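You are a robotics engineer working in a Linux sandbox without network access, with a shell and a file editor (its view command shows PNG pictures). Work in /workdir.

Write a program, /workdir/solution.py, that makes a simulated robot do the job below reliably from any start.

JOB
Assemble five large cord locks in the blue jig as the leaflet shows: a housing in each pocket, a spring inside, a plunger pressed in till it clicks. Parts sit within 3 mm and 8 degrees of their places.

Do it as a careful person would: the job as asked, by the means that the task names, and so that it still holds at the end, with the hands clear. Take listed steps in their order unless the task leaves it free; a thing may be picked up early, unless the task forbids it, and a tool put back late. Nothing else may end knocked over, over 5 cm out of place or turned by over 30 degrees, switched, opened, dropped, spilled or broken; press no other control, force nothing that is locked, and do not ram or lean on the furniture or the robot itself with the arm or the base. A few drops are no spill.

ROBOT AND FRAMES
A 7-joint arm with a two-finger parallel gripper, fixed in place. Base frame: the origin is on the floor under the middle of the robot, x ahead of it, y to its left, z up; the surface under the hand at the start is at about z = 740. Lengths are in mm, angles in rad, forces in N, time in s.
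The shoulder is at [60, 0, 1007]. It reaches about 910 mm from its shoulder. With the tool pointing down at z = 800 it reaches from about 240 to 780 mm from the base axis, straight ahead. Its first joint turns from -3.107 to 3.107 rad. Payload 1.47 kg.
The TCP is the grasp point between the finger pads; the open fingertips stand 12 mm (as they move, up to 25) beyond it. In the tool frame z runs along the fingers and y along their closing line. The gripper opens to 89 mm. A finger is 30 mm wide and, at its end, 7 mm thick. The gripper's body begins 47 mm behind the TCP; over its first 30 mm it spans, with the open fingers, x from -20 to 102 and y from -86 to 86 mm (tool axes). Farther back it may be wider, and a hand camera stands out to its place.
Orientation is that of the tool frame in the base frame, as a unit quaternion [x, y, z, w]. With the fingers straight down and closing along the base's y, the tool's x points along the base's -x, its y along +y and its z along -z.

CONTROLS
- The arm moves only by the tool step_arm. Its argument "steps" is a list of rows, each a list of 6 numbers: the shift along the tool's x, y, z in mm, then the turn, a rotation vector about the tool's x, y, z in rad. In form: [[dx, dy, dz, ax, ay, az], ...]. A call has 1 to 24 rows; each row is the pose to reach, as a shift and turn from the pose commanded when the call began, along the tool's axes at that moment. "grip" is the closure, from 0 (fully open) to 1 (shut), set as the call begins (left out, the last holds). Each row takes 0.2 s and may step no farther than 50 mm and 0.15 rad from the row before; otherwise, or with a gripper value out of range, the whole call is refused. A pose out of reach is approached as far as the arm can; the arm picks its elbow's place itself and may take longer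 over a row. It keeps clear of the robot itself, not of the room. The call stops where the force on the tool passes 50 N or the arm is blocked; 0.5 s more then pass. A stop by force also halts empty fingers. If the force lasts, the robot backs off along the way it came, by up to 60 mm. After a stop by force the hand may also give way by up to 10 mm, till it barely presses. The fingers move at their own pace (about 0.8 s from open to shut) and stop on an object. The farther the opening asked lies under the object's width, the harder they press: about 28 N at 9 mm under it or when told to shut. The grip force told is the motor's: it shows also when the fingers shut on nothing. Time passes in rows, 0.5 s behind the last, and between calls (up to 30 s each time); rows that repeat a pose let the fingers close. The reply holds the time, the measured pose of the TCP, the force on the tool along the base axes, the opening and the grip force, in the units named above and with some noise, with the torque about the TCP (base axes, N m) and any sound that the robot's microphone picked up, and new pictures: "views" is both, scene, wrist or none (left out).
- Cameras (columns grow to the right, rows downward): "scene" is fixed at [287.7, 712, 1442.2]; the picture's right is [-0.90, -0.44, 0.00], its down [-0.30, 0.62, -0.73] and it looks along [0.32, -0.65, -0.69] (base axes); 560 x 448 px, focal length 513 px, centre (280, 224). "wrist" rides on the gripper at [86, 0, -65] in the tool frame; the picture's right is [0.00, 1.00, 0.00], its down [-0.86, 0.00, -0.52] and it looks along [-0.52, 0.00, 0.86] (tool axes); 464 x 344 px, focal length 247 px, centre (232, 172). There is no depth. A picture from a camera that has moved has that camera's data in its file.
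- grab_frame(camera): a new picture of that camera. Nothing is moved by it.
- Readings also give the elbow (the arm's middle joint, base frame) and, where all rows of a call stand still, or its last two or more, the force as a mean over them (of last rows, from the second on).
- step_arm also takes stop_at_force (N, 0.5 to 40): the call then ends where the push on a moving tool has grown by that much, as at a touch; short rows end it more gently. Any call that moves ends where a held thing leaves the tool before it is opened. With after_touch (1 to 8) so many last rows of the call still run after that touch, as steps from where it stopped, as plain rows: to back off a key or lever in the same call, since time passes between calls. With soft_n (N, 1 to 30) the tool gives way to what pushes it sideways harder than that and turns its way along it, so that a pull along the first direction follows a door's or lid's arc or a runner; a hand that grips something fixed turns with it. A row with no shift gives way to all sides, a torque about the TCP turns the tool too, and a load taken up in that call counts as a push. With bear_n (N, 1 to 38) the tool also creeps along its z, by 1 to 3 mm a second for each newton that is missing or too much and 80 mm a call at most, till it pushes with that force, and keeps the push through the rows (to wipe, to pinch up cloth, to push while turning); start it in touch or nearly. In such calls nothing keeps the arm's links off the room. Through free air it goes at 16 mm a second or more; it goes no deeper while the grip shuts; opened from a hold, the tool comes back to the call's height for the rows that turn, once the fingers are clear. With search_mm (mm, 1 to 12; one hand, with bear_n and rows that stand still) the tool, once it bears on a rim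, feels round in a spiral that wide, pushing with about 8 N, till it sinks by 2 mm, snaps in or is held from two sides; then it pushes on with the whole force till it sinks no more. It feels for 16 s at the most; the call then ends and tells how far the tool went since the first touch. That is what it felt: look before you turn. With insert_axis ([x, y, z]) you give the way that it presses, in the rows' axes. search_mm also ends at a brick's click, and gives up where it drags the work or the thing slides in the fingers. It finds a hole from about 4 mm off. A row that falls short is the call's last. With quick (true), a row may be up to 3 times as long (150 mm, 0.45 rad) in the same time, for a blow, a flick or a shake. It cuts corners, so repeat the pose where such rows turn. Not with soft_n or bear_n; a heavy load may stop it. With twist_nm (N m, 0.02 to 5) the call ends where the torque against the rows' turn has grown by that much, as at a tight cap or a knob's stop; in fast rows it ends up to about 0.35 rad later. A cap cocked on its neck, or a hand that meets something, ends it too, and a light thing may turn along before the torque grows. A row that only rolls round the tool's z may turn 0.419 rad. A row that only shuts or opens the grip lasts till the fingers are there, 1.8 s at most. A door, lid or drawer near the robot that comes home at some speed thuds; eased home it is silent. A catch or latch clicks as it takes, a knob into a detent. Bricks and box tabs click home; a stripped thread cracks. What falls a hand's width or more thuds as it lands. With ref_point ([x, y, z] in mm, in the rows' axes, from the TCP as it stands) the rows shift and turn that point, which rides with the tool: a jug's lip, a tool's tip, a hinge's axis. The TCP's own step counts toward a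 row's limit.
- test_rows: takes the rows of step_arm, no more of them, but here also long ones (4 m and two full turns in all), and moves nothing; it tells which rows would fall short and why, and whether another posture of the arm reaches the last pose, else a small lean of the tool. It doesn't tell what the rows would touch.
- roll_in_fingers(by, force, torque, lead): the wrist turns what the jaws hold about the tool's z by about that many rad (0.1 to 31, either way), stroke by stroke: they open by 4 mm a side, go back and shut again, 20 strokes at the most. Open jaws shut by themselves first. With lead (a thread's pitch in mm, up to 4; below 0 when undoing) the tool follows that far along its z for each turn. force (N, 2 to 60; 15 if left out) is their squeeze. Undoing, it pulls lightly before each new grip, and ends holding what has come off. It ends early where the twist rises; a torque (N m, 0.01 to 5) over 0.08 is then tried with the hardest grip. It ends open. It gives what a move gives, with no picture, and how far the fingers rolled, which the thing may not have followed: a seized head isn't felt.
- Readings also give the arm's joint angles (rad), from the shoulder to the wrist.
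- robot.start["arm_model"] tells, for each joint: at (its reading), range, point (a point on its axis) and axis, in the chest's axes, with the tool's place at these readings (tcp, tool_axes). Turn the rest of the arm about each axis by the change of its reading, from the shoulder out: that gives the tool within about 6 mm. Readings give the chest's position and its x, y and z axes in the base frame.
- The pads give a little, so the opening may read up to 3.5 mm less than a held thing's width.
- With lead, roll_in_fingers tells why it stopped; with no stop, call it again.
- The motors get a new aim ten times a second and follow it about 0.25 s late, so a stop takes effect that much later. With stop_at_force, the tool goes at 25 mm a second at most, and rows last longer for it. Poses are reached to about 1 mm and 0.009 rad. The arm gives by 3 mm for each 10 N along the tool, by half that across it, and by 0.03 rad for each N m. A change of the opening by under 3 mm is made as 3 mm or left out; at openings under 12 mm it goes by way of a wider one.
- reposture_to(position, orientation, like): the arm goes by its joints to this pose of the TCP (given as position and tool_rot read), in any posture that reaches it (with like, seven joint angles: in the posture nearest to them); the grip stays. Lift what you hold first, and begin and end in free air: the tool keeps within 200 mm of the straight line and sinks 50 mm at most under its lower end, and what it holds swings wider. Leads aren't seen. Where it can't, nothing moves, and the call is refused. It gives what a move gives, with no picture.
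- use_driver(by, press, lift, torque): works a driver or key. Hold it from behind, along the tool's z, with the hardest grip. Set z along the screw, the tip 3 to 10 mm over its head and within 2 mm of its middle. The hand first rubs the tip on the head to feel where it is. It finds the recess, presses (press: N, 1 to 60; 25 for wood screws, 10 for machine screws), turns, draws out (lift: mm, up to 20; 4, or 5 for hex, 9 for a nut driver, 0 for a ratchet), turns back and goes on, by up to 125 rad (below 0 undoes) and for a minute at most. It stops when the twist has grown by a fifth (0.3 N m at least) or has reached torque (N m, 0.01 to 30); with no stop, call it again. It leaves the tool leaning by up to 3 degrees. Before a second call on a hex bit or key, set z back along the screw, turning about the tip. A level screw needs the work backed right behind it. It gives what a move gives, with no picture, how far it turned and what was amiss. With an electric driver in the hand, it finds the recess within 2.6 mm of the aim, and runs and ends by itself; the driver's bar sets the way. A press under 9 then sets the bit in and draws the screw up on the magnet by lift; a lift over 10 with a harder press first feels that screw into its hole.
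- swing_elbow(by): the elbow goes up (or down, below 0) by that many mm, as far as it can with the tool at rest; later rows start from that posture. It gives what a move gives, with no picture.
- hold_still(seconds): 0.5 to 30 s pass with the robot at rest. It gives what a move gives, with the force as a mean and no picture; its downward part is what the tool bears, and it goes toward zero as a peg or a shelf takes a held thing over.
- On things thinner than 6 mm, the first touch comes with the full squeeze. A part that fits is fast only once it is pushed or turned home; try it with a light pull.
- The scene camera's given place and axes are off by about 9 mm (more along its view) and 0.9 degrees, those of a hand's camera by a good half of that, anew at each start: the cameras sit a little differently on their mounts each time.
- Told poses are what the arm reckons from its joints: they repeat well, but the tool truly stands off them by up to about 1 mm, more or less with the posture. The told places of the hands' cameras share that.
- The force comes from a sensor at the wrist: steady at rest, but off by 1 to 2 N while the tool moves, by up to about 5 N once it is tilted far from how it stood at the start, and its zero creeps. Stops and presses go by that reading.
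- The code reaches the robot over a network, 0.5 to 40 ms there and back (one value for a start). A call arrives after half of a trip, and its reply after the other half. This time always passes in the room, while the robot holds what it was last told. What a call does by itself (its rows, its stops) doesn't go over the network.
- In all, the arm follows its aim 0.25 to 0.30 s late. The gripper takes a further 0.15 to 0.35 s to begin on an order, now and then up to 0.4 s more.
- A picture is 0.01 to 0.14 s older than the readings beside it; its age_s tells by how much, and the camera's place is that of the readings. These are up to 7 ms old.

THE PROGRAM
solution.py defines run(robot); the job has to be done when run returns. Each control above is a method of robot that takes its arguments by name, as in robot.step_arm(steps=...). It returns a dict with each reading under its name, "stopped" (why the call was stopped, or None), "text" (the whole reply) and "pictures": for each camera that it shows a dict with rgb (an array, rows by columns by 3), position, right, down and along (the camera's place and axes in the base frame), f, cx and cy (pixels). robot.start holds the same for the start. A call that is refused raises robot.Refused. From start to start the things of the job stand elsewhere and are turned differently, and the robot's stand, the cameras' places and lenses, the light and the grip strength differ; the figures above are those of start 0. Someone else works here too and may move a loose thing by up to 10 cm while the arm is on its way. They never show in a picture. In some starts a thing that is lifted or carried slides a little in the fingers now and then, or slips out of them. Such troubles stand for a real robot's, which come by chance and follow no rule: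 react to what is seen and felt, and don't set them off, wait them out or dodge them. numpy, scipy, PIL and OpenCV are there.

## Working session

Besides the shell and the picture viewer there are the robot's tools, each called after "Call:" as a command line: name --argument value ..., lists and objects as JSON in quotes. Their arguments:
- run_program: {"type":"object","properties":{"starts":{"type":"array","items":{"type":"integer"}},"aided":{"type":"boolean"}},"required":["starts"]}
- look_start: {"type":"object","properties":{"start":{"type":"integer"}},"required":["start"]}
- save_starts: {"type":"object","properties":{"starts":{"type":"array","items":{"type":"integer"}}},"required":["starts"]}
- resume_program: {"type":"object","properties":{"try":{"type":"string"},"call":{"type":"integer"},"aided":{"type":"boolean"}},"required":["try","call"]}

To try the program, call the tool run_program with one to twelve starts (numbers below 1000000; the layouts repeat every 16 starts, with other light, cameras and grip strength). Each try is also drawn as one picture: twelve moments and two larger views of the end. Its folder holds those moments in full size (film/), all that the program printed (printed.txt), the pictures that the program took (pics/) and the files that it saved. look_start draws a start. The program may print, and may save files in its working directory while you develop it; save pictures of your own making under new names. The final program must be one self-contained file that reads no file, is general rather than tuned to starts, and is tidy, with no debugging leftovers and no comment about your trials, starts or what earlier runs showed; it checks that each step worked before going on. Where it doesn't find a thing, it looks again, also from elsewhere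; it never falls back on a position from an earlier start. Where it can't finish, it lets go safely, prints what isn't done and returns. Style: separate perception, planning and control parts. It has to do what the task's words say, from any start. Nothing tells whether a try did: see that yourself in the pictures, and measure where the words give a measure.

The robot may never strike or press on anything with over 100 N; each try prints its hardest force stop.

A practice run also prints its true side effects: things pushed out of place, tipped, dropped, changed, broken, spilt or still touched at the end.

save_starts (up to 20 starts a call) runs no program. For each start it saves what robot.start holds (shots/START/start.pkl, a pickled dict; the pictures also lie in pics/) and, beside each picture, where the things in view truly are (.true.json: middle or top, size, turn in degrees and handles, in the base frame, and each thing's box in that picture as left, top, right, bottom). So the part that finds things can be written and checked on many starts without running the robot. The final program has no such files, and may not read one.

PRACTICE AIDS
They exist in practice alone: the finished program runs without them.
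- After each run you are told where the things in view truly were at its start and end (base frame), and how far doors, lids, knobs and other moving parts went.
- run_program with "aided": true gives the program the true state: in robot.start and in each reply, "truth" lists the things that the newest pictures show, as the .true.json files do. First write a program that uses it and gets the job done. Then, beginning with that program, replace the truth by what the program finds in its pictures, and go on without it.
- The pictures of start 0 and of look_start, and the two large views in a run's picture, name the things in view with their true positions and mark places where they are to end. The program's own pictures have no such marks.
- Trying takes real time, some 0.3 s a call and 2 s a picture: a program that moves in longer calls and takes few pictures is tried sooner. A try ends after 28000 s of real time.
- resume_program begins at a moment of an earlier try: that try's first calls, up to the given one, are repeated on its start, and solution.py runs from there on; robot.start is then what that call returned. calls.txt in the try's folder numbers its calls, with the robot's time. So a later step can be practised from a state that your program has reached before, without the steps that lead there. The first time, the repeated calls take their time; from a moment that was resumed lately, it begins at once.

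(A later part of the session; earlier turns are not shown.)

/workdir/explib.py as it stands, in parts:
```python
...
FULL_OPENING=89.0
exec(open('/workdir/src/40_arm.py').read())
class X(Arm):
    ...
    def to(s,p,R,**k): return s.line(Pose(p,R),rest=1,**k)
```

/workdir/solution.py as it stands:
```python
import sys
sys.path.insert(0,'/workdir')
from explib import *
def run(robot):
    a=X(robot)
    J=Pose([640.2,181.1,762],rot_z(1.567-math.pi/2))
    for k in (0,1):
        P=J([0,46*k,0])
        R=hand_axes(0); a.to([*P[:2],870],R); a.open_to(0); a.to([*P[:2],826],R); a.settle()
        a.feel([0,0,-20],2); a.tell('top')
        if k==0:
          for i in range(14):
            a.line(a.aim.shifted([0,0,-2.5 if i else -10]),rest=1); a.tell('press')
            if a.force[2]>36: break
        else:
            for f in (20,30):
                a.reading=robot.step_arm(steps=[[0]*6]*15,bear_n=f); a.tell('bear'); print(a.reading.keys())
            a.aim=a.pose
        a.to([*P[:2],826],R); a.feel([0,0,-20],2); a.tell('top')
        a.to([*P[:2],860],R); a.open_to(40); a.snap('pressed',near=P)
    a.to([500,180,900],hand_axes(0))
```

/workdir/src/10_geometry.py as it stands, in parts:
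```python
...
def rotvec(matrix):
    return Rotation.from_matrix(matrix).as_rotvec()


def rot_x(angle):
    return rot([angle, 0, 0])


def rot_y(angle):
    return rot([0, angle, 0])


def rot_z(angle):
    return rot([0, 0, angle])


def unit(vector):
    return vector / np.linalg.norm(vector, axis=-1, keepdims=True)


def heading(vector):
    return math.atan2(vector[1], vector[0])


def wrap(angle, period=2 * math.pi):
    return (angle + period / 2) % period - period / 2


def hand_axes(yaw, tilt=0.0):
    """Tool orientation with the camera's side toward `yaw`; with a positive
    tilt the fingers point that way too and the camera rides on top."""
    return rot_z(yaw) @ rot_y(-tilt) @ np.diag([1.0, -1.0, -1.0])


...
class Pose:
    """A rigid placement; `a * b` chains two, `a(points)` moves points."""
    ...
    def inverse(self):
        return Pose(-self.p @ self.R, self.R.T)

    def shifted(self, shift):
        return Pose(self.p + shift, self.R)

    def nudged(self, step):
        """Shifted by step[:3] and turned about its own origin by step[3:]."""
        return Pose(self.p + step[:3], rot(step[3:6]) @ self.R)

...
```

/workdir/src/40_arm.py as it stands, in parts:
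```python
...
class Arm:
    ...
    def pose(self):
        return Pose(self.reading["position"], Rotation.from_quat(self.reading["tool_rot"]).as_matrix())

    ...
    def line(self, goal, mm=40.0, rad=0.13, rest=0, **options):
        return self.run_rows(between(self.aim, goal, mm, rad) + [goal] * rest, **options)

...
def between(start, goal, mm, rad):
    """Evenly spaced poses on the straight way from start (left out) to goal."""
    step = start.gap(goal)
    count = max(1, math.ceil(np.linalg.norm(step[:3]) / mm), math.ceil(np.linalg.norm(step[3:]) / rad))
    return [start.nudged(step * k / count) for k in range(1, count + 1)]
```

```bash
cd /workdir
cat > src/15_shapes.py <<'E'
# ======================================================================
# Shapes of the things and of the hand
# ======================================================================

TABLE_Z = 740.0                      # about; the jig's fit gives the true height
JIG_SIZE = (235.0, 40.0, 22.0)
POCKET_XS = (-92.0, -46.0, 0.0, 46.0, 92.0)
POCKET_SIZE = (29.7, 19.4)
POCKET_FLOOR = 6.0                   # heights are above the table
POCKET_CHAMFER = 2.0
BAR_HEIGHT = 12.0
MOUTH_HEIGHT = 42.0                  # of a seated housing
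PLUNGER_TOP = 54.0                   # of a plunger that rests on its spring
FULL_OPENING = 89.0
FINGER_HALF_WIDTH = 15.7


def loft(rings, power=2.0, count=16):
    """Vertices of stacked superellipses, each (z, half width, half thickness)."""
    t = np.arange(count) * 2 * math.pi / count
    c, s = (np.sign(v) * np.abs(v) ** (2 / power) for v in (np.cos(t), np.sin(t)))
    return np.vstack([np.c_[a * c, b * s, np.full(count, z)] for z, a, b in rings])


def slab(levels, half_thickness):
    """Vertices of a flat piece whose outline is given as (z, half width)."""
    return np.vstack([box((-w, w), (-half_thickness, half_thickness), (z,)) for z, w in levels])


class Kind:
    """A kind of part, as convex pieces about its middle: x is its width, y its
    thickness and z points up in the finished lock."""

    def __init__(self, name, pieces, rests):
        self.name, self.pieces = name, pieces
        self.vertices = np.vstack(pieces)
        self.size = np.ptp(self.vertices, axis=0)
        self.rests = rests           # name -> orientation in which it can rest

    def lift(self, R):
        """How high its middle is when it rests in this orientation."""
        return -(self.vertices @ R[2]).min()


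UPRIGHT, ON_FACE, ON_EDGE, UPSIDE_DOWN = np.eye(3), rot_x(math.pi / 2), rot_y(math.pi / 2), rot_x(math.pi)

HOUSING = Kind("housing", [loft(
    [(-18, 8.6, 6.1), (-15, 10.8, 7.9), (-10, 12.95, 8.45), (-4, 13.9, 8.85), (2, 14.1, 8.95),
     (8, 13.65, 8.95), (14, 12.0, 8.55), (18, 10.5, 7.5)], power=4.4, count=24)],
    {"upright": UPRIGHT, "on its face": ON_FACE, "on its edge": ON_EDGE, "upside down": UPSIDE_DOWN})
SPRING = Kind("spring", [loft([(-9, 4.4, 4.4), (9, 4.4, 4.4)])],
              {"upright": UPRIGHT, "on its face": ON_FACE})
PLUNGER = Kind("plunger", [
    slab([(15.5, 2.6), (14.6, 5.7), (13.4, 6.55), (-10.5, 6.55)], 4.35),
    slab([(-8, 6.55), (-10.5, 6.9)], 4.35),
    loft([(-10, 2.35, 2.35), (-13.5, 2.35, 2.35), (-15.5, 1.25, 1.25)], count=8)],
    {"on its face": ON_FACE, "on its edge": ON_EDGE, "upright": UPRIGHT, "upside down": UPSIDE_DOWN})


class Part:
    def __init__(self, kind, pose, score=0.0):
        self.kind, self.pose, self.score = kind, pose, score

    @property
    def vertices(self):
        return self.pose(self.kind.vertices)


def finger_reach(opening):
    """How far the fingertips stand beyond the TCP: they move on an arc."""
    return float(np.interp(opening, (0, 8, 18, 27, 36, 53, 62, 71, 89),
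                           (24.2, 24.9, 24.95, 24.75, 24.2, 22.0, 20.4, 18.0, 11.8)))


def finger_pieces(opening):
    """Convex pieces of both fingers in the tool frame: plate, pad, rib and link."""
    w = FINGER_HALF_WIDTH
    pieces = [box((-w, w), (1.8, 7.0), (0, -41)),
              np.vstack([box((-w + 0.4, w - 0.4), (0, 1.8), (-2.5, -38)), box((-w + 2.4, w - 2.4), (0, 1.8), (0,))]),
              box((-7.3, 7.3), (7.0, 14.2), (-17.5, -41)),
              np.vstack([box((-19, 19), (4, 18), (-41,)), box((-19, 19), (-6, 26), (-80,))])]
    root = np.array([0, 0.514 * opening, finger_reach(opening)])
    return [(piece + root) * (1, side, 1) for side in (-1, 1) for piece in pieces]


def box_skin(xs, ys, zs, step):
    """Points that cover the faces of a box."""
    axes = [np.linspace(a, b, max(2, math.ceil(abs(b - a) / step) + 1)) for a, b in (xs, ys, zs)]
    points = box(*axes)
    return points[np.any([(points[:, i] == a[0]) | (points[:, i] == a[-1]) for i, a in enumerate(axes)], axis=0)]


def finger_points(opening, step=2.5):
    """Points on the ends of the fingers, in the tool frame."""
    w = FINGER_HALF_WIDTH
    one = np.vstack([box_skin((-w, w), (0, 7.2), (0, -30), step), box_skin((-7.5, 7.5), (7.2, 14.4), (-17.5, -30), step)])
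    one += (0, 0.514 * opening, finger_reach(opening))
    return np.vstack([one, one * (1, -1, 1)])


def body_points(opening):
    """Points on the rest of the hand and on its camera, in the tool frame."""
    root, wide, tip = opening / 2 + 20, max(opening / 2 + 42, 56), finger_reach(opening)
    return np.vstack([box_skin((-19, 19), (-root, root), (tip - 30, -47), 12),
                      box_skin((-22, 22), (-wide, wide), (-47, -77), 15),
                      box_skin((-40, 40), (-58, 58), (-77, -160), 20),
                      box_skin((-15, 15), (-17, 17), (-30, 0), 10) @ rot_y(-0.54).T + (86, 0, -65),
                      box_skin((40, 95), (-8, 8), (-90, -135), 15)])
E
cat > src/30_kinematics.py <<'E'
# ======================================================================
# Planning: postures and routes
# ======================================================================

class Kinematics:
    """The arm's joints: which posture reaches a pose, and which one the
    controller, moving its joints as little as it can, gets to along a way."""

    LEVER = np.array([1, 1, 1, 250.0, 250.0, 250.0])
    SWIVEL_COST = np.array([0, 0, 1.0, 0, 0.35, 0, 0.03])

    def __init__(self, start):
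        model = start["arm_model"]
        chest = Pose(start["chest position"], np.array(start["chest axes"]).T)
        self.at = np.array(model["at"])
        self.low, self.high = np.array(model["range"]).T
        self.points = chest(model["point"])
        self.axes = unit(np.array(model["axis"]) @ chest.R.T)
        self.tool = chest * Pose(model["tcp"], np.array(model["tool_axes"]).T)
        self.shoulder, elbow, wrist = self.points[[1, 3, 4]]
        self.stretch = np.linalg.norm(elbow - self.shoulder) + np.linalg.norm(wrist - elbow) - 4
        wrist = self.tool.inverse()(wrist)
        self.wrist_aside, self.wrist_back = math.hypot(wrist[0], wrist[1]), wrist[2]

    def forward(self, joints):
        """The tool's pose, the places of the joints and the Jacobian."""
        R, p = np.eye(3), np.zeros(3)
        axes, points = np.empty((7, 3)), np.empty((7, 3))
        for i, turn in enumerate(joints - self.at):
            axes[i], points[i] = R @ self.axes[i], R @ self.points[i] + p
            R = R @ rot(self.axes[i] * turn)
            p = points[i] - R @ self.points[i]
        tool = Pose(p, R) * self.tool
        return tool, points, np.c_[np.cross(axes, tool.p - points), axes].T * self.LEVER[:, None]

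    def outward(self, point):
        return heading(np.asarray(point)[:2] - self.shoulder[:2])

    def may_reach(self, pose):
        x, y, z = (self.shoulder - pose.p) @ pose.R
        return math.hypot(math.hypot(x, y) - self.wrist_aside, z - self.wrist_back) < self.stretch

    def awkwardness(self, joints):
        return float(self.SWIVEL_COST @ joints ** 2 + 12 * (self.past_comfort(joints) ** 2).sum())

    def past_comfort(self, joints):
        return joints - np.clip(joints, self.low + 0.45, self.high - 0.45)

    def converge(self, joints, goal, steps, ease=0.0):
        """Joints that reach the goal, or None; `ease` slides them toward comfort."""
        for k in range(steps):
            tool, points, jacobian = self.forward(joints)
            miss = tool.gap(goal) * self.LEVER
            easing = ease if k < steps - 8 else 0.0
            if np.abs(miss).max() < 0.3 and not easing:
                within = np.all(joints > self.low + 0.1) and np.all(joints < self.high - 0.1)
                return joints if within and np.linalg.norm(points[4] - self.shoulder) < self.stretch + 1 else None
            wish = -easing * (self.SWIVEL_COST * joints + 12 * self.past_comfort(joints))
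            wish = np.clip(wish, -0.3, 0.3)
            step = wish + jacobian.T @ np.linalg.solve(jacobian @ jacobian.T + 4 * np.eye(6), miss - jacobian @ wish)
            joints = joints + step * min(1.0, 0.4 / (np.abs(step).max() + 1e-9))
        return None

    def posture(self, pose):
        """An easy, elbow-up posture for the pose, or None."""
        if not self.may_reach(pose):
            return None
        turn = self.outward(pose([0, 0, self.wrist_back]))
        roll = wrap(turn - heading(np.cross(UP, pose.R[:, 1])))
        best = None
        for swivel in (0.0, 0.8, -0.8):
            last = np.clip(wrap(roll - 0.5 * swivel), -2.6, 2.6)
            joints = self.converge(np.array([turn - 0.7 * swivel, 0.5, swivel, 1.7, 0, 0.8, last]), pose, 30, 0.6)
            if joints is not None and (best is None or self.awkwardness(joints) < self.awkwardness(best)):
                best = joints
            if best is not None and self.awkwardness(best) < 0.5:
                break
        return best if best is not None and self.awkwardness(best) < 2.2 else None

    def follow(self, joints, start, goal):
        """The postures along the straight way, or None where it can't be gone."""
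        postures = []
        for pose in between(start, goal, 20.0, 0.07):
            before, joints = joints, self.converge(joints, pose, 8)
            if joints is None or np.abs(joints - before).max() > 0.35:
                return None
            postures.append(joints)
        return postures

    def link_points(self, joints):
        """Points on the underside of the forearm and the wrist."""
        points = self.forward(joints)[1]
        centres = np.array([points[3], (points[3] + points[4]) / 2, points[4], (points[4] + points[6]) / 2, points[6]])
        around = 55 * unit(box((-1, 0, 1), (-1, 0, 1), (-1, -0.1)))
        return (centres[:, None] + around).reshape(-1, 3)


class Router:
    """Finds ways for the hand that keep clear of what stands on the bench."""

    def __init__(self, kinematics):
        self.kinematics = kinematics

    def clear(self, postures, relief, load):
        for joints in postures:
            tool = self.kinematics.forward(joints)[0]
            if relief.headroom(np.vstack([tool(load), self.kinematics.link_points(joints)]), 8) < 6:
                return False
        return True

    def routes(self, joints, start, goal, relief, load, then=None):
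        """Ways up, across and down, the lowest first. Each is a list of legs
        (pose, posture); a leg without a posture is a straight line. `load` has
        the points of the hand and of what it holds, `then` is a pose to go on to."""
        arm = self.kinematics
        end = arm.posture(then or goal)
        if end is None:
            return
        if then is not None:
            end = (arm.follow(end, then, goal) or [end])[-1]
        for height in TABLE_Z + np.array([0, 60, 85, 110, 140, 180, 240, 320]):
            first, second = (pose.shifted(UP * max(0.0, height - pose.p[2])) for pose in (start, goal))
            rise = arm.follow(joints, start, first)
            if rise is None:
                continue
            across = arm.follow(rise[-1], first, second)
            sink = across and arm.follow(across[-1], second, goal)
            if sink and arm.awkwardness(sink[-1]) < arm.awkwardness(end) + 0.35 \
                    and (then is None or arm.follow(sink[-1], goal, then)) and self.clear(across[::2], relief, load):
                yield [(first, None), (second, None), (goal, None)]
            back = arm.follow(end, goal, second)
            if back and height >= TABLE_Z + 110:
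                sweep = np.linspace(rise[-1], back[-1], 4 + int(np.abs(back[-1] - rise[-1]).max() / 0.08))
                if self.clear(sweep, relief, np.vstack([load, load + (0, 0, 15)])):
                    yield [(first, None), (second, back[-1]), (goal, None)]

    def viewpoint(self, target, eye, relief, mount, yaw=None, above_centre=0.17):
        """A pose from which the hand camera, at `eye` or drawn back from there
        as far as need be, has the target in view over the open fingers."""
        arm = self.kinematics
        outward = arm.outward(target)
        load = np.vstack([finger_points(FULL_OPENING, 8), body_points(FULL_OPENING)])
        look_angle = math.atan2(-mount.R[0, 2], mount.R[2, 2])
        for back, up in ((0, 0), (0, 25), (35, 0), (35, 30), (70, 10), (70, 50), (110, 20), (150, 30), (200, 50), (200, 130)):
            place = eye - back * rot_z(outward)[:, 0] + up * UP
            for facing in ([] if yaw is None else [yaw]) + [outward]:
                ray = (target - place) @ rot_z(facing)
                R = hand_axes(facing, look_angle + math.atan2(ray[0], -ray[2]) - above_centre)
                pose = Pose(place - R @ mount.p, R)
                joints = arm.posture(pose) if relief.headroom(pose(load), 8) > 8 else None
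                if joints is not None and self.clear([joints], relief, load):
                    return pose
        return None
E
cat > src/20_views.py <<'E'
# ======================================================================
# Perception: pictures and outlines
# ======================================================================

def sample(image, uv, outside=0.0):
    """The image's values at points of any array shape."""
    flat = np.asarray(uv, np.float32).reshape(-1, 2)
    grid = np.zeros((-(-max(len(flat), 1) // 256) * 256, 2), np.float32)
    grid[:len(flat)] = flat
    values = cv2.remap(image, grid.reshape(-1, 256, 2), None, cv2.INTER_LINEAR,
                       borderMode=cv2.BORDER_CONSTANT, borderValue=outside)
    return values.ravel()[:len(flat)].reshape(np.shape(uv)[:-1])


def disc(size):
    return cv2.getStructuringElement(cv2.MORPH_ELLIPSE, (size, size))


def ramp(values, zero, one):
    return np.clip((values - zero) / (one - zero), 0, 1).astype(np.float32)


def paint_hull(image, uv, value):
    cv2.fillConvexPoly(image, cv2.convexHull(np.round(np.asarray(uv) * 16).astype(np.int32)), value, cv2.LINE_8, 4)


class Camera:
    """The hand camera's mounting: as told, and the correction found for it."""

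    def __init__(self, start):
        self.fix = Pose()
        self.mounts = []
        self.note(start)

    def note(self, reading):
        self.mounts.append(tool_pose(reading).inverse() * camera_pose(reading["pictures"]["wrist"]))
        steps = [self.mounts[0].gap(mount) for mount in self.mounts]
        self.told_mount = self.mounts[0].nudged(np.mean(steps, axis=0))

    @property
    def mount(self):
        return self.told_mount * self.fix


def tool_pose(reading):
    return Pose(reading["position"], Rotation.from_quat(reading["tool_rot"]).as_matrix())


def camera_pose(picture):
    axes = np.c_[picture["right"], picture["down"], picture["along"]]
    return Pose(picture["position"], Rotation.from_matrix(axes).as_matrix())


class View:
    """A picture, the place it was taken from and the maps made from it."""

    def __init__(self, picture, camera=None, opening=None):
        self.rgb, self.f = picture["rgb"], picture["f"]
        self.centre = np.array([picture["cx"], picture["cy"]]) - 0.5
        self.told, self.camera, self.opening = camera_pose(picture), camera, opening
        self.size = self.rgb.shape[1::-1]

    @property
    def pose(self):
        return self.told * self.camera.fix if self.camera else self.told

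    @property
    def tool(self):
        return self.told * self.camera.told_mount.inverse()

    def project(self, points, pose=None):
        pose = pose or self.pose
        local = (points - pose.p) @ pose.R
        return local[..., :2] / np.maximum(local[..., 2:], 5.0) * self.f + self.centre

    def on_plane(self, uv, z):
        """The points at height z that these pixels show."""
        pose = self.pose
        rays = np.c_[(uv - self.centre) / self.f, np.ones(len(uv))] @ pose.R.T
        return pose.p + rays * ((z - pose.p[2]) / np.minimum(rays[:, 2], -1e-3))[:, None]

    def homography(self, origin, x_step, y_step):
        """From the cells of a flat grid to pixels."""
        pose = self.pose
        lens = np.array([[self.f, 0, self.centre[0]], [0, self.f, self.centre[1]], [0, 0, 1]])
        return lens @ pose.R.T @ np.c_[x_step, y_step, origin - pose.p]

    def scale(self, point):
        """Pixels to a mm at that point."""
        pose = self.pose
        return self.f / max((point - pose.p) @ pose.R[:, 2], 20.0)

    @cached_property
    def unmasked(self):
        """1 where the hand hides nothing."""
        mask = np.ones(self.rgb.shape[:2], np.uint8)
        if self.camera:
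            for piece in finger_pieces(self.opening):
                paint_hull(mask, self.project(piece, self.camera.mount), 0)
        return cv2.erode(mask, disc(5)).astype(np.float32)

    @cached_property
    def colour(self):
        """The picture as shares of the bare table's colour nearby."""
        image = self.rgb.astype(np.float32) + 1
        small = cv2.resize(image, None, fx=0.25, fy=0.25, interpolation=cv2.INTER_AREA)
        value = small.max(axis=2)
        pale = (small.min(axis=2) > 0.62 * value) & (value > 0.7 * np.percentile(value, 70))
        typical = np.median(small[pale] if pale.any() else small.reshape(-1, 3), axis=0)
        share = small / typical
        bare = (np.ptp(share, axis=2) < 0.12) & (share.mean(axis=2) > 0.7) & (share.mean(axis=2) < 1.4)
        weight = cv2.GaussianBlur(bare.astype(np.float32), (0, 0), 7)[..., None]
        level = (cv2.GaussianBlur(small * bare[..., None], (0, 0), 7) + 0.03 * typical) / (weight + 0.03)
        return image / cv2.resize(level, self.size)

    @cached_property
    def value(self):
        return self.colour.max(axis=2)

    @cached_property
    def blueness(self):
        return self.colour[..., 2] - self.colour[..., 0]

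    @cached_property
    def blue(self):
        r, g, b = cv2.split(cv2.GaussianBlur(self.colour, (0, 0), 0.7))
        return ((b - r > 0.35 * b) & (b - r > 0.12) & (b > g)).astype(np.uint8)


def outline(pieces, spacing):
    """Points on the joint outline of projected convex pieces. Each lies between
    vertices i and j (counted through all pieces), the share w along; returns
    i, j, w and the outward normals."""
    hulls = []
    for uv in pieces:
        order = cv2.convexHull(uv.astype(np.float32), returnPoints=False)[:, 0]
        sides = np.roll(uv[order], -1, axis=0) - uv[order]
        lengths = np.linalg.norm(sides, axis=1) + 1e-9
        hulls.append((order, lengths, np.c_[sides[:, 1], -sides[:, 0]] / lengths[:, None]))
    found, first = [], 0
    for uv, (order, lengths, normals) in zip(pieces, hulls):
        ends = np.cumsum(lengths)
        along = np.arange(spacing / 2, ends[-1], spacing)
        side = np.searchsorted(ends, along)
        i, j, w = order[side], np.roll(order, -1)[side], (1 - (ends[side] - along) / lengths[side])[:, None]
        probes = uv[i] * (1 - w) + uv[j] * w + 0.7 * normals[side]
        free = np.ones(len(side), bool)
        for other, (other_order, _, other_normals) in zip(pieces, hulls):
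            if other is not uv:
                free &= (probes @ other_normals.T - (other[other_order] * other_normals).sum(axis=1)).max(axis=1) > 0
        found.append((i[free] + first, j[free] + first, w[free], normals[side][free]))
        first += len(uv)
    return [np.concatenate(column) for column in zip(*found)]


def outline_points(view, pieces, spacing, pose=None):
    """The points of the pieces that make their outline, and its normals."""
    i, j, w, normals = outline([view.project(piece, pose) for piece in pieces], spacing)
    vertices = np.vstack(pieces)
    return vertices[i] * (1 - w) + vertices[j] * w, normals


def find_edges(image, uv, normals, reach):
    """Where the image rises most along each normal, within `reach` pixels, and how steeply."""
    steps = np.arange(-reach - 1, reach + 1.01, 0.5)
    across = normals[:, ::-1] * (-1, 1)
    lines = uv[:, None] + normals[:, None] * steps[:, None]
    profile = sum(sample(image, lines + k * across[:, None], np.nan) for k in (-1, 0, 1)) / 3
    slope, steps = np.nan_to_num(profile[:, 2:] - profile[:, :-2]), steps[2:-2]
    before, middle, after = slope[:, :-2], slope[:, 1:-1], slope[:, 2:]
    merit = np.where((middle >= after) & (middle > before), middle * np.exp(-0.6 * (steps / reach) ** 2), 0)
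    best = merit.argmax(axis=1)
    a, b, c = (values[np.arange(len(uv)), best] for values in (before, middle, after))
    offset = steps[best] + np.clip(0.25 * (a - c) / np.minimum(a - 2 * b + c, -1e-6), -0.25, 0.25)
    return uv + normals * offset[:, None], np.where(merit.max(axis=1, initial=0) > 0, b, 0)


class EdgeMatch:
    """Points of a model, each with the edge that was found near it in a view."""

    def __init__(self, view, points, uv, normals, image, reach, least):
        found, strength = find_edges(image, uv, normals, reach)
        good = strength > least
        self.view, self.points, self.normals, self.found = view, points[good], normals[good], found[good]
        self.asked = len(points)

    def errors(self, pose, camera=None):
        return ((self.view.project(pose(self.points), camera) - self.found) * self.normals).sum(axis=1)


def solve(errors, start, spread):
    """Robust least squares by a few Gauss-Newton steps; errors well over `spread` count little."""
    x = np.array(start, float)
    for _ in range(4):
        now = errors(x)
        slopes = np.array([(errors(x + 1e-4 * step) - now) / 1e-4 for step in np.eye(len(x))]).T
        weight = 1 / (1 + (now / spread) ** 2)
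        x -= np.linalg.solve(slopes.T * weight @ slopes + 1e-6 * np.eye(len(x)), slopes.T @ (weight * now))
    return x
E
cat > src/22_jig.py <<'E'
# ======================================================================
# Perception: the jig, and the camera's mounting
# ======================================================================

JIG_CORNERS = box(*[(-s / 2, s / 2) for s in JIG_SIZE[:2]], (0, JIG_SIZE[2]))


def spot_jig(view, shoulder):
    """The jig's frame, roughly, from one picture, or None. The frame stands on
    the table, with x along the jig and y away from the robot."""
    count, labels = cv2.connectedComponents(cv2.morphologyEx(view.blue, cv2.MORPH_CLOSE, disc(5)))
    best = None
    for label in range(1, count):
        uv = np.argwhere(labels == label)[:, ::-1]
        if len(uv) < 150 or np.any(uv == 0) or np.any(uv == np.array(view.size) - 1):
            continue
        points = view.on_plane(uv, TABLE_Z + 0.7 * JIG_SIZE[2])[:, :2]
        middle, sides, angle = cv2.minAreaRect(points.astype(np.float32))
        if 195 < max(sides) < 300 and 30 < min(sides) < 95 and np.linalg.norm(middle - shoulder[:2]) < 950:
            if best is None or len(uv) > best[0]:
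                best = len(uv), middle, math.radians(angle + (90 if sides[0] < sides[1] else 0))
    if best is None:
        return None
    frame = Pose([*best[1], TABLE_Z], rot_z(best[2]))
    return frame if frame.R[:, 1] @ (frame.p - shoulder) > 0 else frame * Pose(R=rot_z(math.pi))


def jig_edges(view, jig, reach, pockets):
    """Matches for the jig's outline, and for the far rims of the pockets."""
    points, normals = outline_points(view, [jig(JIG_CORNERS)], 5)
    uv = view.project(points)
    shown = (sample(view.unmasked, uv) > 0.99) & (sample(view.value, uv + 3 * normals) > 0.55)
    matches = [EdgeMatch(view, jig.inverse()(points[shown]), uv[shown], normals[shown], -view.blueness, reach, 0.06)]
    if pockets:
        eye, points, inward = jig.inverse()(view.pose.p), [], []
        for x in POCKET_XS:
            for axis, side in itertools.product((0, 1), (-1, 1)):
                normal, along = -side * np.eye(3)[axis], np.eye(3)[1 - axis] * POCKET_SIZE[1 - axis]
                rim = np.array([x, 0, JIG_SIZE[2] - POCKET_CHAMFER]) - normal * POCKET_SIZE[axis] / 2
                if unit(eye - rim) @ normal > 0.15:
                    points += [(rim + t * along, rim + (t + 0.01) * along) for t in np.linspace(-0.35, 0.35, 5)]
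                    inward += [rim + normal] * 5
        if points:
            points = np.array(points)
            uv, ahead = view.project(jig(points[:, 0])), view.project(jig(points[:, 1]))
            normals = unit(ahead - uv)[:, ::-1] * (-1, 1)
            normals *= np.sign(((view.project(jig(np.array(inward))) - uv) * normals).sum(axis=1))[:, None]
            shown = sample(view.unmasked, uv) > 0.99
            matches.append(EdgeMatch(view, points[shown, 0], uv[shown], normals[shown], -view.value, reach, 0.05))
    return matches


def finger_edges(view, reach):
    """Matches for the outline of the fingers' ends."""
    mount, ends = view.camera.mount, finger_pieces(view.opening)
    points, normals = outline_points(view, ends[:3] + ends[4:7], 2, mount)
    uv = view.project(points, mount)
    shown = (points[:, 2] > finger_reach(view.opening) - 15) & (sample(view.value, uv + 5 * normals) > 0.6)
    return EdgeMatch(view, points[shown], uv[shown], normals[shown], view.value, reach, 0.1)


def moved_level(pose, step):
    """The pose shifted by step[:3] and turned about the vertical by step[3] hundredths of a rad."""
    return pose.nudged(np.r_[step[:3], 0, 0, step[3] / 100])


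def fit_blue(views, jig, camera):
    """A first fit of jig and camera to the extent of the blue blob in each view."""
    ways = np.array([[math.cos(a), math.sin(a)] for a in np.arange(16) * math.pi / 8])
    extents = []
    for view in views:
        count, labels = cv2.connectedComponents(cv2.morphologyEx(view.blue, cv2.MORPH_CLOSE, disc(7)))
        guess = np.zeros(labels.shape, np.uint8)
        paint_hull(guess, view.project(jig(JIG_CORNERS)), 1)
        overlap = np.bincount(labels[guess > 0], minlength=count)[1:]
        if overlap.size and overlap.max() > 0.1 * guess.sum():
            uv = np.argwhere(labels == 1 + overlap.argmax())[:, ::-1]
            extents.append((view, (uv @ ways.T).max(axis=0)))

    def errors(x):
        corners, fix = moved_level(jig, x[6:])(JIG_CORNERS), camera.fix.nudged(x[:6] * SMALL_TURNS)
        misses = [(view.project(corners, view.told * fix) @ ways.T).max(axis=0) - extent for view, extent in extents]
        return np.concatenate(misses + [x[:3] / 3, x[3:6], x[8:9] / 3])

    x = np.zeros(10)
    for spread in (30, 8, 2):
        x = solve(errors, x, spread)
    camera.fix = camera.fix.nudged(x[:6] * SMALL_TURNS)
    return moved_level(jig, x[6:])


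SMALL_TURNS = np.array([1, 1, 1, 0.01, 0.01, 0.01])


def calibrate(views, jig, camera):
    """Fits the camera's mounting and the jig's frame to views of the empty jig
    from several sides. Returns the frame and the share of edges that agree."""
    jig = fit_blue(views, jig, camera)
    for reach, with_fingers in ((5, False), (3, False), (6, True), (3, True), (2, True)):
        for view in views:
            view.__dict__.pop("unmasked", None)
        fixed = [match for view in views for match in jig_edges(view, jig, reach, pockets=reach < 5)]
        carried = [finger_edges(view, reach) for view in views if with_fingers]

        def errors(x):
            frame, fix = moved_level(jig, x[6:]), camera.fix.nudged(x[:6] * SMALL_TURNS)
            return np.concatenate([match.errors(frame, match.view.told * fix) for match in fixed]
                                  + [match.errors(Pose(), camera.told_mount * fix) for match in carried])

        x = solve(errors, np.zeros(10), reach / 4)
        agreeing = np.sum(np.abs(errors(x)) < 1) / max(1, sum(match.asked for match in fixed + carried))
        jig, camera.fix = moved_level(jig, x[6:]), camera.fix.nudged(x[:6] * SMALL_TURNS)
    return jig, agreeing


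def jig_offset(view, jig):
    """How far the jig seems shifted as seen from this posture of the arm."""
    shift = np.zeros(3)
    for reach in (3, 2):
        matches = jig_edges(view, jig.shifted(shift), reach, pockets=True)
        shift = solve(lambda x: np.concatenate([m.errors(jig.shifted(x)) for m in matches] + [x * 2]), shift, 1.0)
    return np.clip(shift, -2, 2)
E
cat > src/00_head.py <<'E'
"""Assemble five large cord locks in the blue jig (lengths in mm, angles in rad, forces in N).

Perception  finds the jig, calibrates the hand camera on it and on the fingers,
            and fits models of the parts to the pictures.
Planning    picks grasps, places to regrasp and routes, over a height map of the bench.
Control     moves, grips, inserts and presses, and checks each step before the next.
"""

import itertools
import math
from functools import cached_property

import cv2
import numpy as np
from scipy.spatial.transform import Rotation
E
cat > src/24_bench.py <<'E'
# ======================================================================
# Perception: the bench as a height map
# ======================================================================

class Relief:
    """Heights above the table in 1 mm cells, in the jig's frame."""

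    CORNER = np.array([-480.0, -340.0])
    SHAPE = (680, 960)

    def __init__(self, frame, heights=None):
        self.frame, self.into = frame, frame.inverse()
        self.heights = np.zeros(self.SHAPE, np.float32) if heights is None else heights.copy()
        self.grown = {}

    def add(self, local_points, height):
        """Raise the cells under these points' hull to that height."""
        cover = np.zeros(self.SHAPE, np.float32)
        paint_hull(cover, local_points[:, :2] - self.CORNER, float(height))
        np.maximum(self.heights, cover, out=self.heights)
        self.grown = {}

    def with_parts(self, parts):
        relief = Relief(self.frame, self.heights)
        for part in parts:
            points = self.into(part.vertices)
            top = points[:, 2].max()
            relief.add(points[points[:, 2] > top - 3], top)
            relief.add(points, max(top - 3, 0) if part.kind is HOUSING else top)
        return relief

    def under(self, points, margin=0):
        """The height of the ground under base-frame points, the highest within `margin`."""
        if margin not in self.grown:
            self.grown[margin] = cv2.dilate(self.heights, disc(2 * margin + 1))
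        cells = np.round(self.into(points)[..., :2] - self.CORNER).astype(int)
        return self.frame.p[2] + self.grown[margin][np.clip(cells[..., 1], 0, self.SHAPE[0] - 1),
                                                    np.clip(cells[..., 0], 0, self.SHAPE[1] - 1)]

    def headroom(self, points, margin=0):
        return float((points[:, 2] - self.under(points, margin)).min())

    def homography(self, view, height, cell=1.0):
        return view.homography(self.frame([*self.CORNER, height]), self.frame.R[:, 0] * cell, self.frame.R[:, 1] * cell)


def rectangle(x, y, length, width, angle=0.0):
    return Pose([x, y, 0], rot_z(angle))(box((-length / 2, length / 2), (-width / 2, width / 2), (0,)))


def jig_relief(jig):
    relief = Relief(jig)
    relief.add(JIG_CORNERS, JIG_SIZE[2])
    for x in POCKET_XS:
        for grow, height in ((1.0, JIG_SIZE[2] - 1), (-1.0, POCKET_FLOOR)):
            corners = rectangle(x, 0, POCKET_SIZE[0] + grow, POCKET_SIZE[1] + grow)
            paint_hull(relief.heights, corners[:, :2] - relief.CORNER, height)
    for side in (-1, 1):             # the tabs that it is screwed down by
        relief.add(rectangle(side * (JIG_SIZE[0] / 2 + 8), 0, 16, 20), 2)
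        relief.add(rectangle(side * (JIG_SIZE[0] / 2 + 8), 0, 7, 7), 4)
    return relief


def leaflet_wall():
    """The leaflets lean back behind the work; the hand keeps out of there."""
    behind = np.arange(Relief.SHAPE[0], dtype=np.float32) + Relief.CORNER[1] - 192
    return np.clip(behind / 0.36, 0, 280).astype(np.float32)[:, None]


def blind_relief(frame):
    """What to keep above while the bench hasn't been looked over yet."""
    relief = Relief(frame)
    relief.heights[:] = 125
    relief.heights[:, np.abs(np.arange(Relief.SHAPE[1]) + Relief.CORNER[0]) < 330] = 48
    np.maximum(relief.heights, leaflet_wall(), out=relief.heights)
    return relief
E
python3 - <<'E'
import re
s=open('/workdir/src/40_arm.py').read()
s=s.replace('return Pose(self.reading["position"], Rotation.from_quat(self.reading["tool_rot"]).as_matrix())','return tool_pose(self.reading)')
open('/workdir/src/40_arm.py','w').write(s)
E
cat > build.sh <<'E'
#!/bin/bash
# build.sh [extra.py] : concatenates src/*.py (+ extra) into solution.py ; lib.py is the same without extra
cd /workdir
python3 - "$@" <<'P'
import glob,sys
parts=[open(f).read().strip('\n') for f in sorted(glob.glob('src/*.py'))]
lib='\n\n\n'.join(parts)+'\n'
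open('lib.py','w').write(lib)
open('solution.py','w').write(lib+''.join('\n\n'+open(f).read() for f in sys.argv[1:]))
P
E
chmod +x build.sh; ./build.sh
cat > t_jig.py <<'E'
from lib import *
import pickle,time
np.set_printoptions(suppress=True,linewidth=200,precision=2)
for i in range(16):
    s=pickle.load(open(f'shots/{i}/start.pkl','rb')); k=Kinematics(s)
    j=spot_jig(View(s['pictures']['scene']),k.shoulder)
    print(i,None if j is None else (j.p,round(math.degrees(heading(j.R[:,1])),1)))
s=pickle.load(open('shots/0/start.pkl','rb')); cam=Camera(s); k=Kinematics(s)
L=pickle.load(open('runs/003_start0/log.pkl','rb'))
V=[View(l['pic'],cam,l['opening']) for l in L if l['tag']=='jig']
j0=spot_jig(View(s['pictures']['scene']),k.shoulder)
for sel in (range(14),(0,2,3,5,10),(1,2,4,9,10)):
    cam.fix=Pose(); t=time.time(); j,a=calibrate([V[i] for i in sel],j0,cam); print(j.p,heading(j.R[:,1]),a,cam.fix.p,np.degrees(rotvec(cam.fix.R)),time.time()-t)
for yaw in range(-180,180,45):
  for tilt in (-40,0,50):
    t=time.time(); q=k.posture(Pose([560,100,790],hand_axes(math.radians(yaw),math.radians(tilt)))); print(yaw,tilt,q,None if q is None else round(k.awkwardness(q),2),round(time.time()-t,3))
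E
python3 t_jig.py
```

```text
0 (array([640.61, 168.06, 740.  ]), -0.2)
1 (array([647.83, 204.66, 740.  ]), 0.8)
2 (array([596.11, 160.93, 740.  ]), 0.4)
3 (array([623.54,  82.61, 740.  ]), 0.2)
4 (array([648.25, 241.48, 740.  ]), -0.3)
5 (array([634.83, 127.59, 740.  ]), -0.4)
6 (array([614.04,  59.47, 740.  ]), -0.1)
7 (array([583.77, 138.  , 740.  ]), -0.1)
8 (array([643.91, 168.95, 740.  ]), -0.1)
9 (array([ 597.02, -410.41,  740.  ]), -45.2)
10 (array([ 429.14, -494.4 ,  740.  ]), -44.8)
11 (array([686.67,  94.39, 740.  ]), 0.3)
12 (array([643.83,   2.19, 740.  ]), -0.9)
13 (array([586.2 ,  76.34, 740.  ]), 0.3)
14 (array([ 573.2 , -167.42,  740.  ]), 0.4)
15 (array([688.06,  82.62, 740.  ]), 0.6)
[640.4  181.16 741.49] 0.000642782741806269 0.8099290780141843 [-1.46 -3.46 -2.07] [-0.96  0.43 -0.32] 1.982478380203247
[640.47 181.32 741.21] 0.003006235891928096 0.8631153068105192 [-1.64 -3.49 -2.1 ] [-0.95  0.47 -0.4 ] 0.4498448371887207
[640.59 181.03 741.7 ] -0.00237738964675923 0.9350205198358413 [-0.97 -3.06 -2.14] [-0.68  0.27 -0.18] 0.49297142028808594
-180 -40 [ 0.91  0.49 -0.68  2.57 -0.11 -0.5  -2.63] 0.68 0.072
-180 0 [ 0.01  0.4   0.2   2.08 -0.12  0.67 -2.86] 1.06 0.067
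-180 50 None None 0.0
-135 -40 [0.1  0.31 0.05 2.31 1.74 0.39 0.86] 1.09 0.075
-135 0 [ 0.23  0.39 -0.03  2.08  0.02  0.67  2.54] 0.19 0.023
-135 50 [ 0.49  1.1  -0.24  0.98 -0.17  1.86  2.66] 0.32 0.023
-90 -40 [-0.16  0.48  0.13  2.05  0.88  0.88  0.86] 0.31 0.023
-90 0 [ 0.22  0.39 -0.02  2.08  0.01  0.67  1.76] 0.09 0.023
-90 50 [ 0.63  0.71 -0.16  1.7  -0.67  1.29  2.44] 0.36 0.023
-45 -40 [-0.07  0.75  0.08  1.53  0.42  1.4   0.6 ] 0.08 0.024
-45 0 [ 0.21  0.39 -0.01  2.08  0.01  0.67  0.98] 0.03 0.023
-45 50 [ 0.57  0.41 -0.13  2.23 -1.41  0.77  2.45] 0.9 0.069
0 -40 [0.14 0.97 0.02 1.12 0.08 1.75 0.14] 0.0 0.023
0 0 [ 0.2   0.39 -0.    2.08  0.    0.67  0.2 ] 0.0 0.023
0 50 [ 0.42  0.54 -0.05  2.58  0.35 -0.84  0.03] 0.05 0.023
45 -40 [ 0.37  0.88 -0.05  1.28 -0.25  1.61 -0.39] 0.03 0.028
45 0 [ 0.19  0.39  0.01  2.08 -0.    0.67 -0.59] 0.01 0.023
45 50 [-1.06  0.85  0.95  2.52 -0.43 -0.35 -0.8 ] 0.99 0.069
90 -40 [ 0.54  0.61 -0.11  1.8  -0.62  1.15 -0.75] 0.16 0.024
90 0 [ 0.18  0.39  0.02  2.08 -0.01  0.67 -1.37] 0.06 0.03
90 50 [-0.27  0.55  0.17  2.01  0.98  1.01 -2.41] 0.54 0.069
135 -40 [ 0.49  0.37 -0.13  2.23 -1.24  0.62 -0.91] 0.58 0.069
135 0 [ 0.17  0.39  0.02  2.08 -0.02  0.67 -2.15] 0.14 0.024
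135 50 [-0.15  0.89  0.13  1.36  0.45  1.59 -2.54] 0.28 0.023
```

```bash
cd /workdir && ls && wc -l src/*.py
```

```text
__pycache__
build.sh
cal0.pkl
devlib.py
explib.py
fitfing.py
fitjig.py
fitlib.py
fitparts.py
lib.py
mont.py
pics
runs
shots
simik.py
solution.py
src
start0
t_jig.py
v
   15 src/00_head.py
   75 src/10_geometry.py
  108 src/15_shapes.py
  199 src/20_views.py
  122 src/22_jig.py
   76 src/24_bench.py
  153 src/30_kinematics.py
   93 src/40_arm.py
  841 total
```

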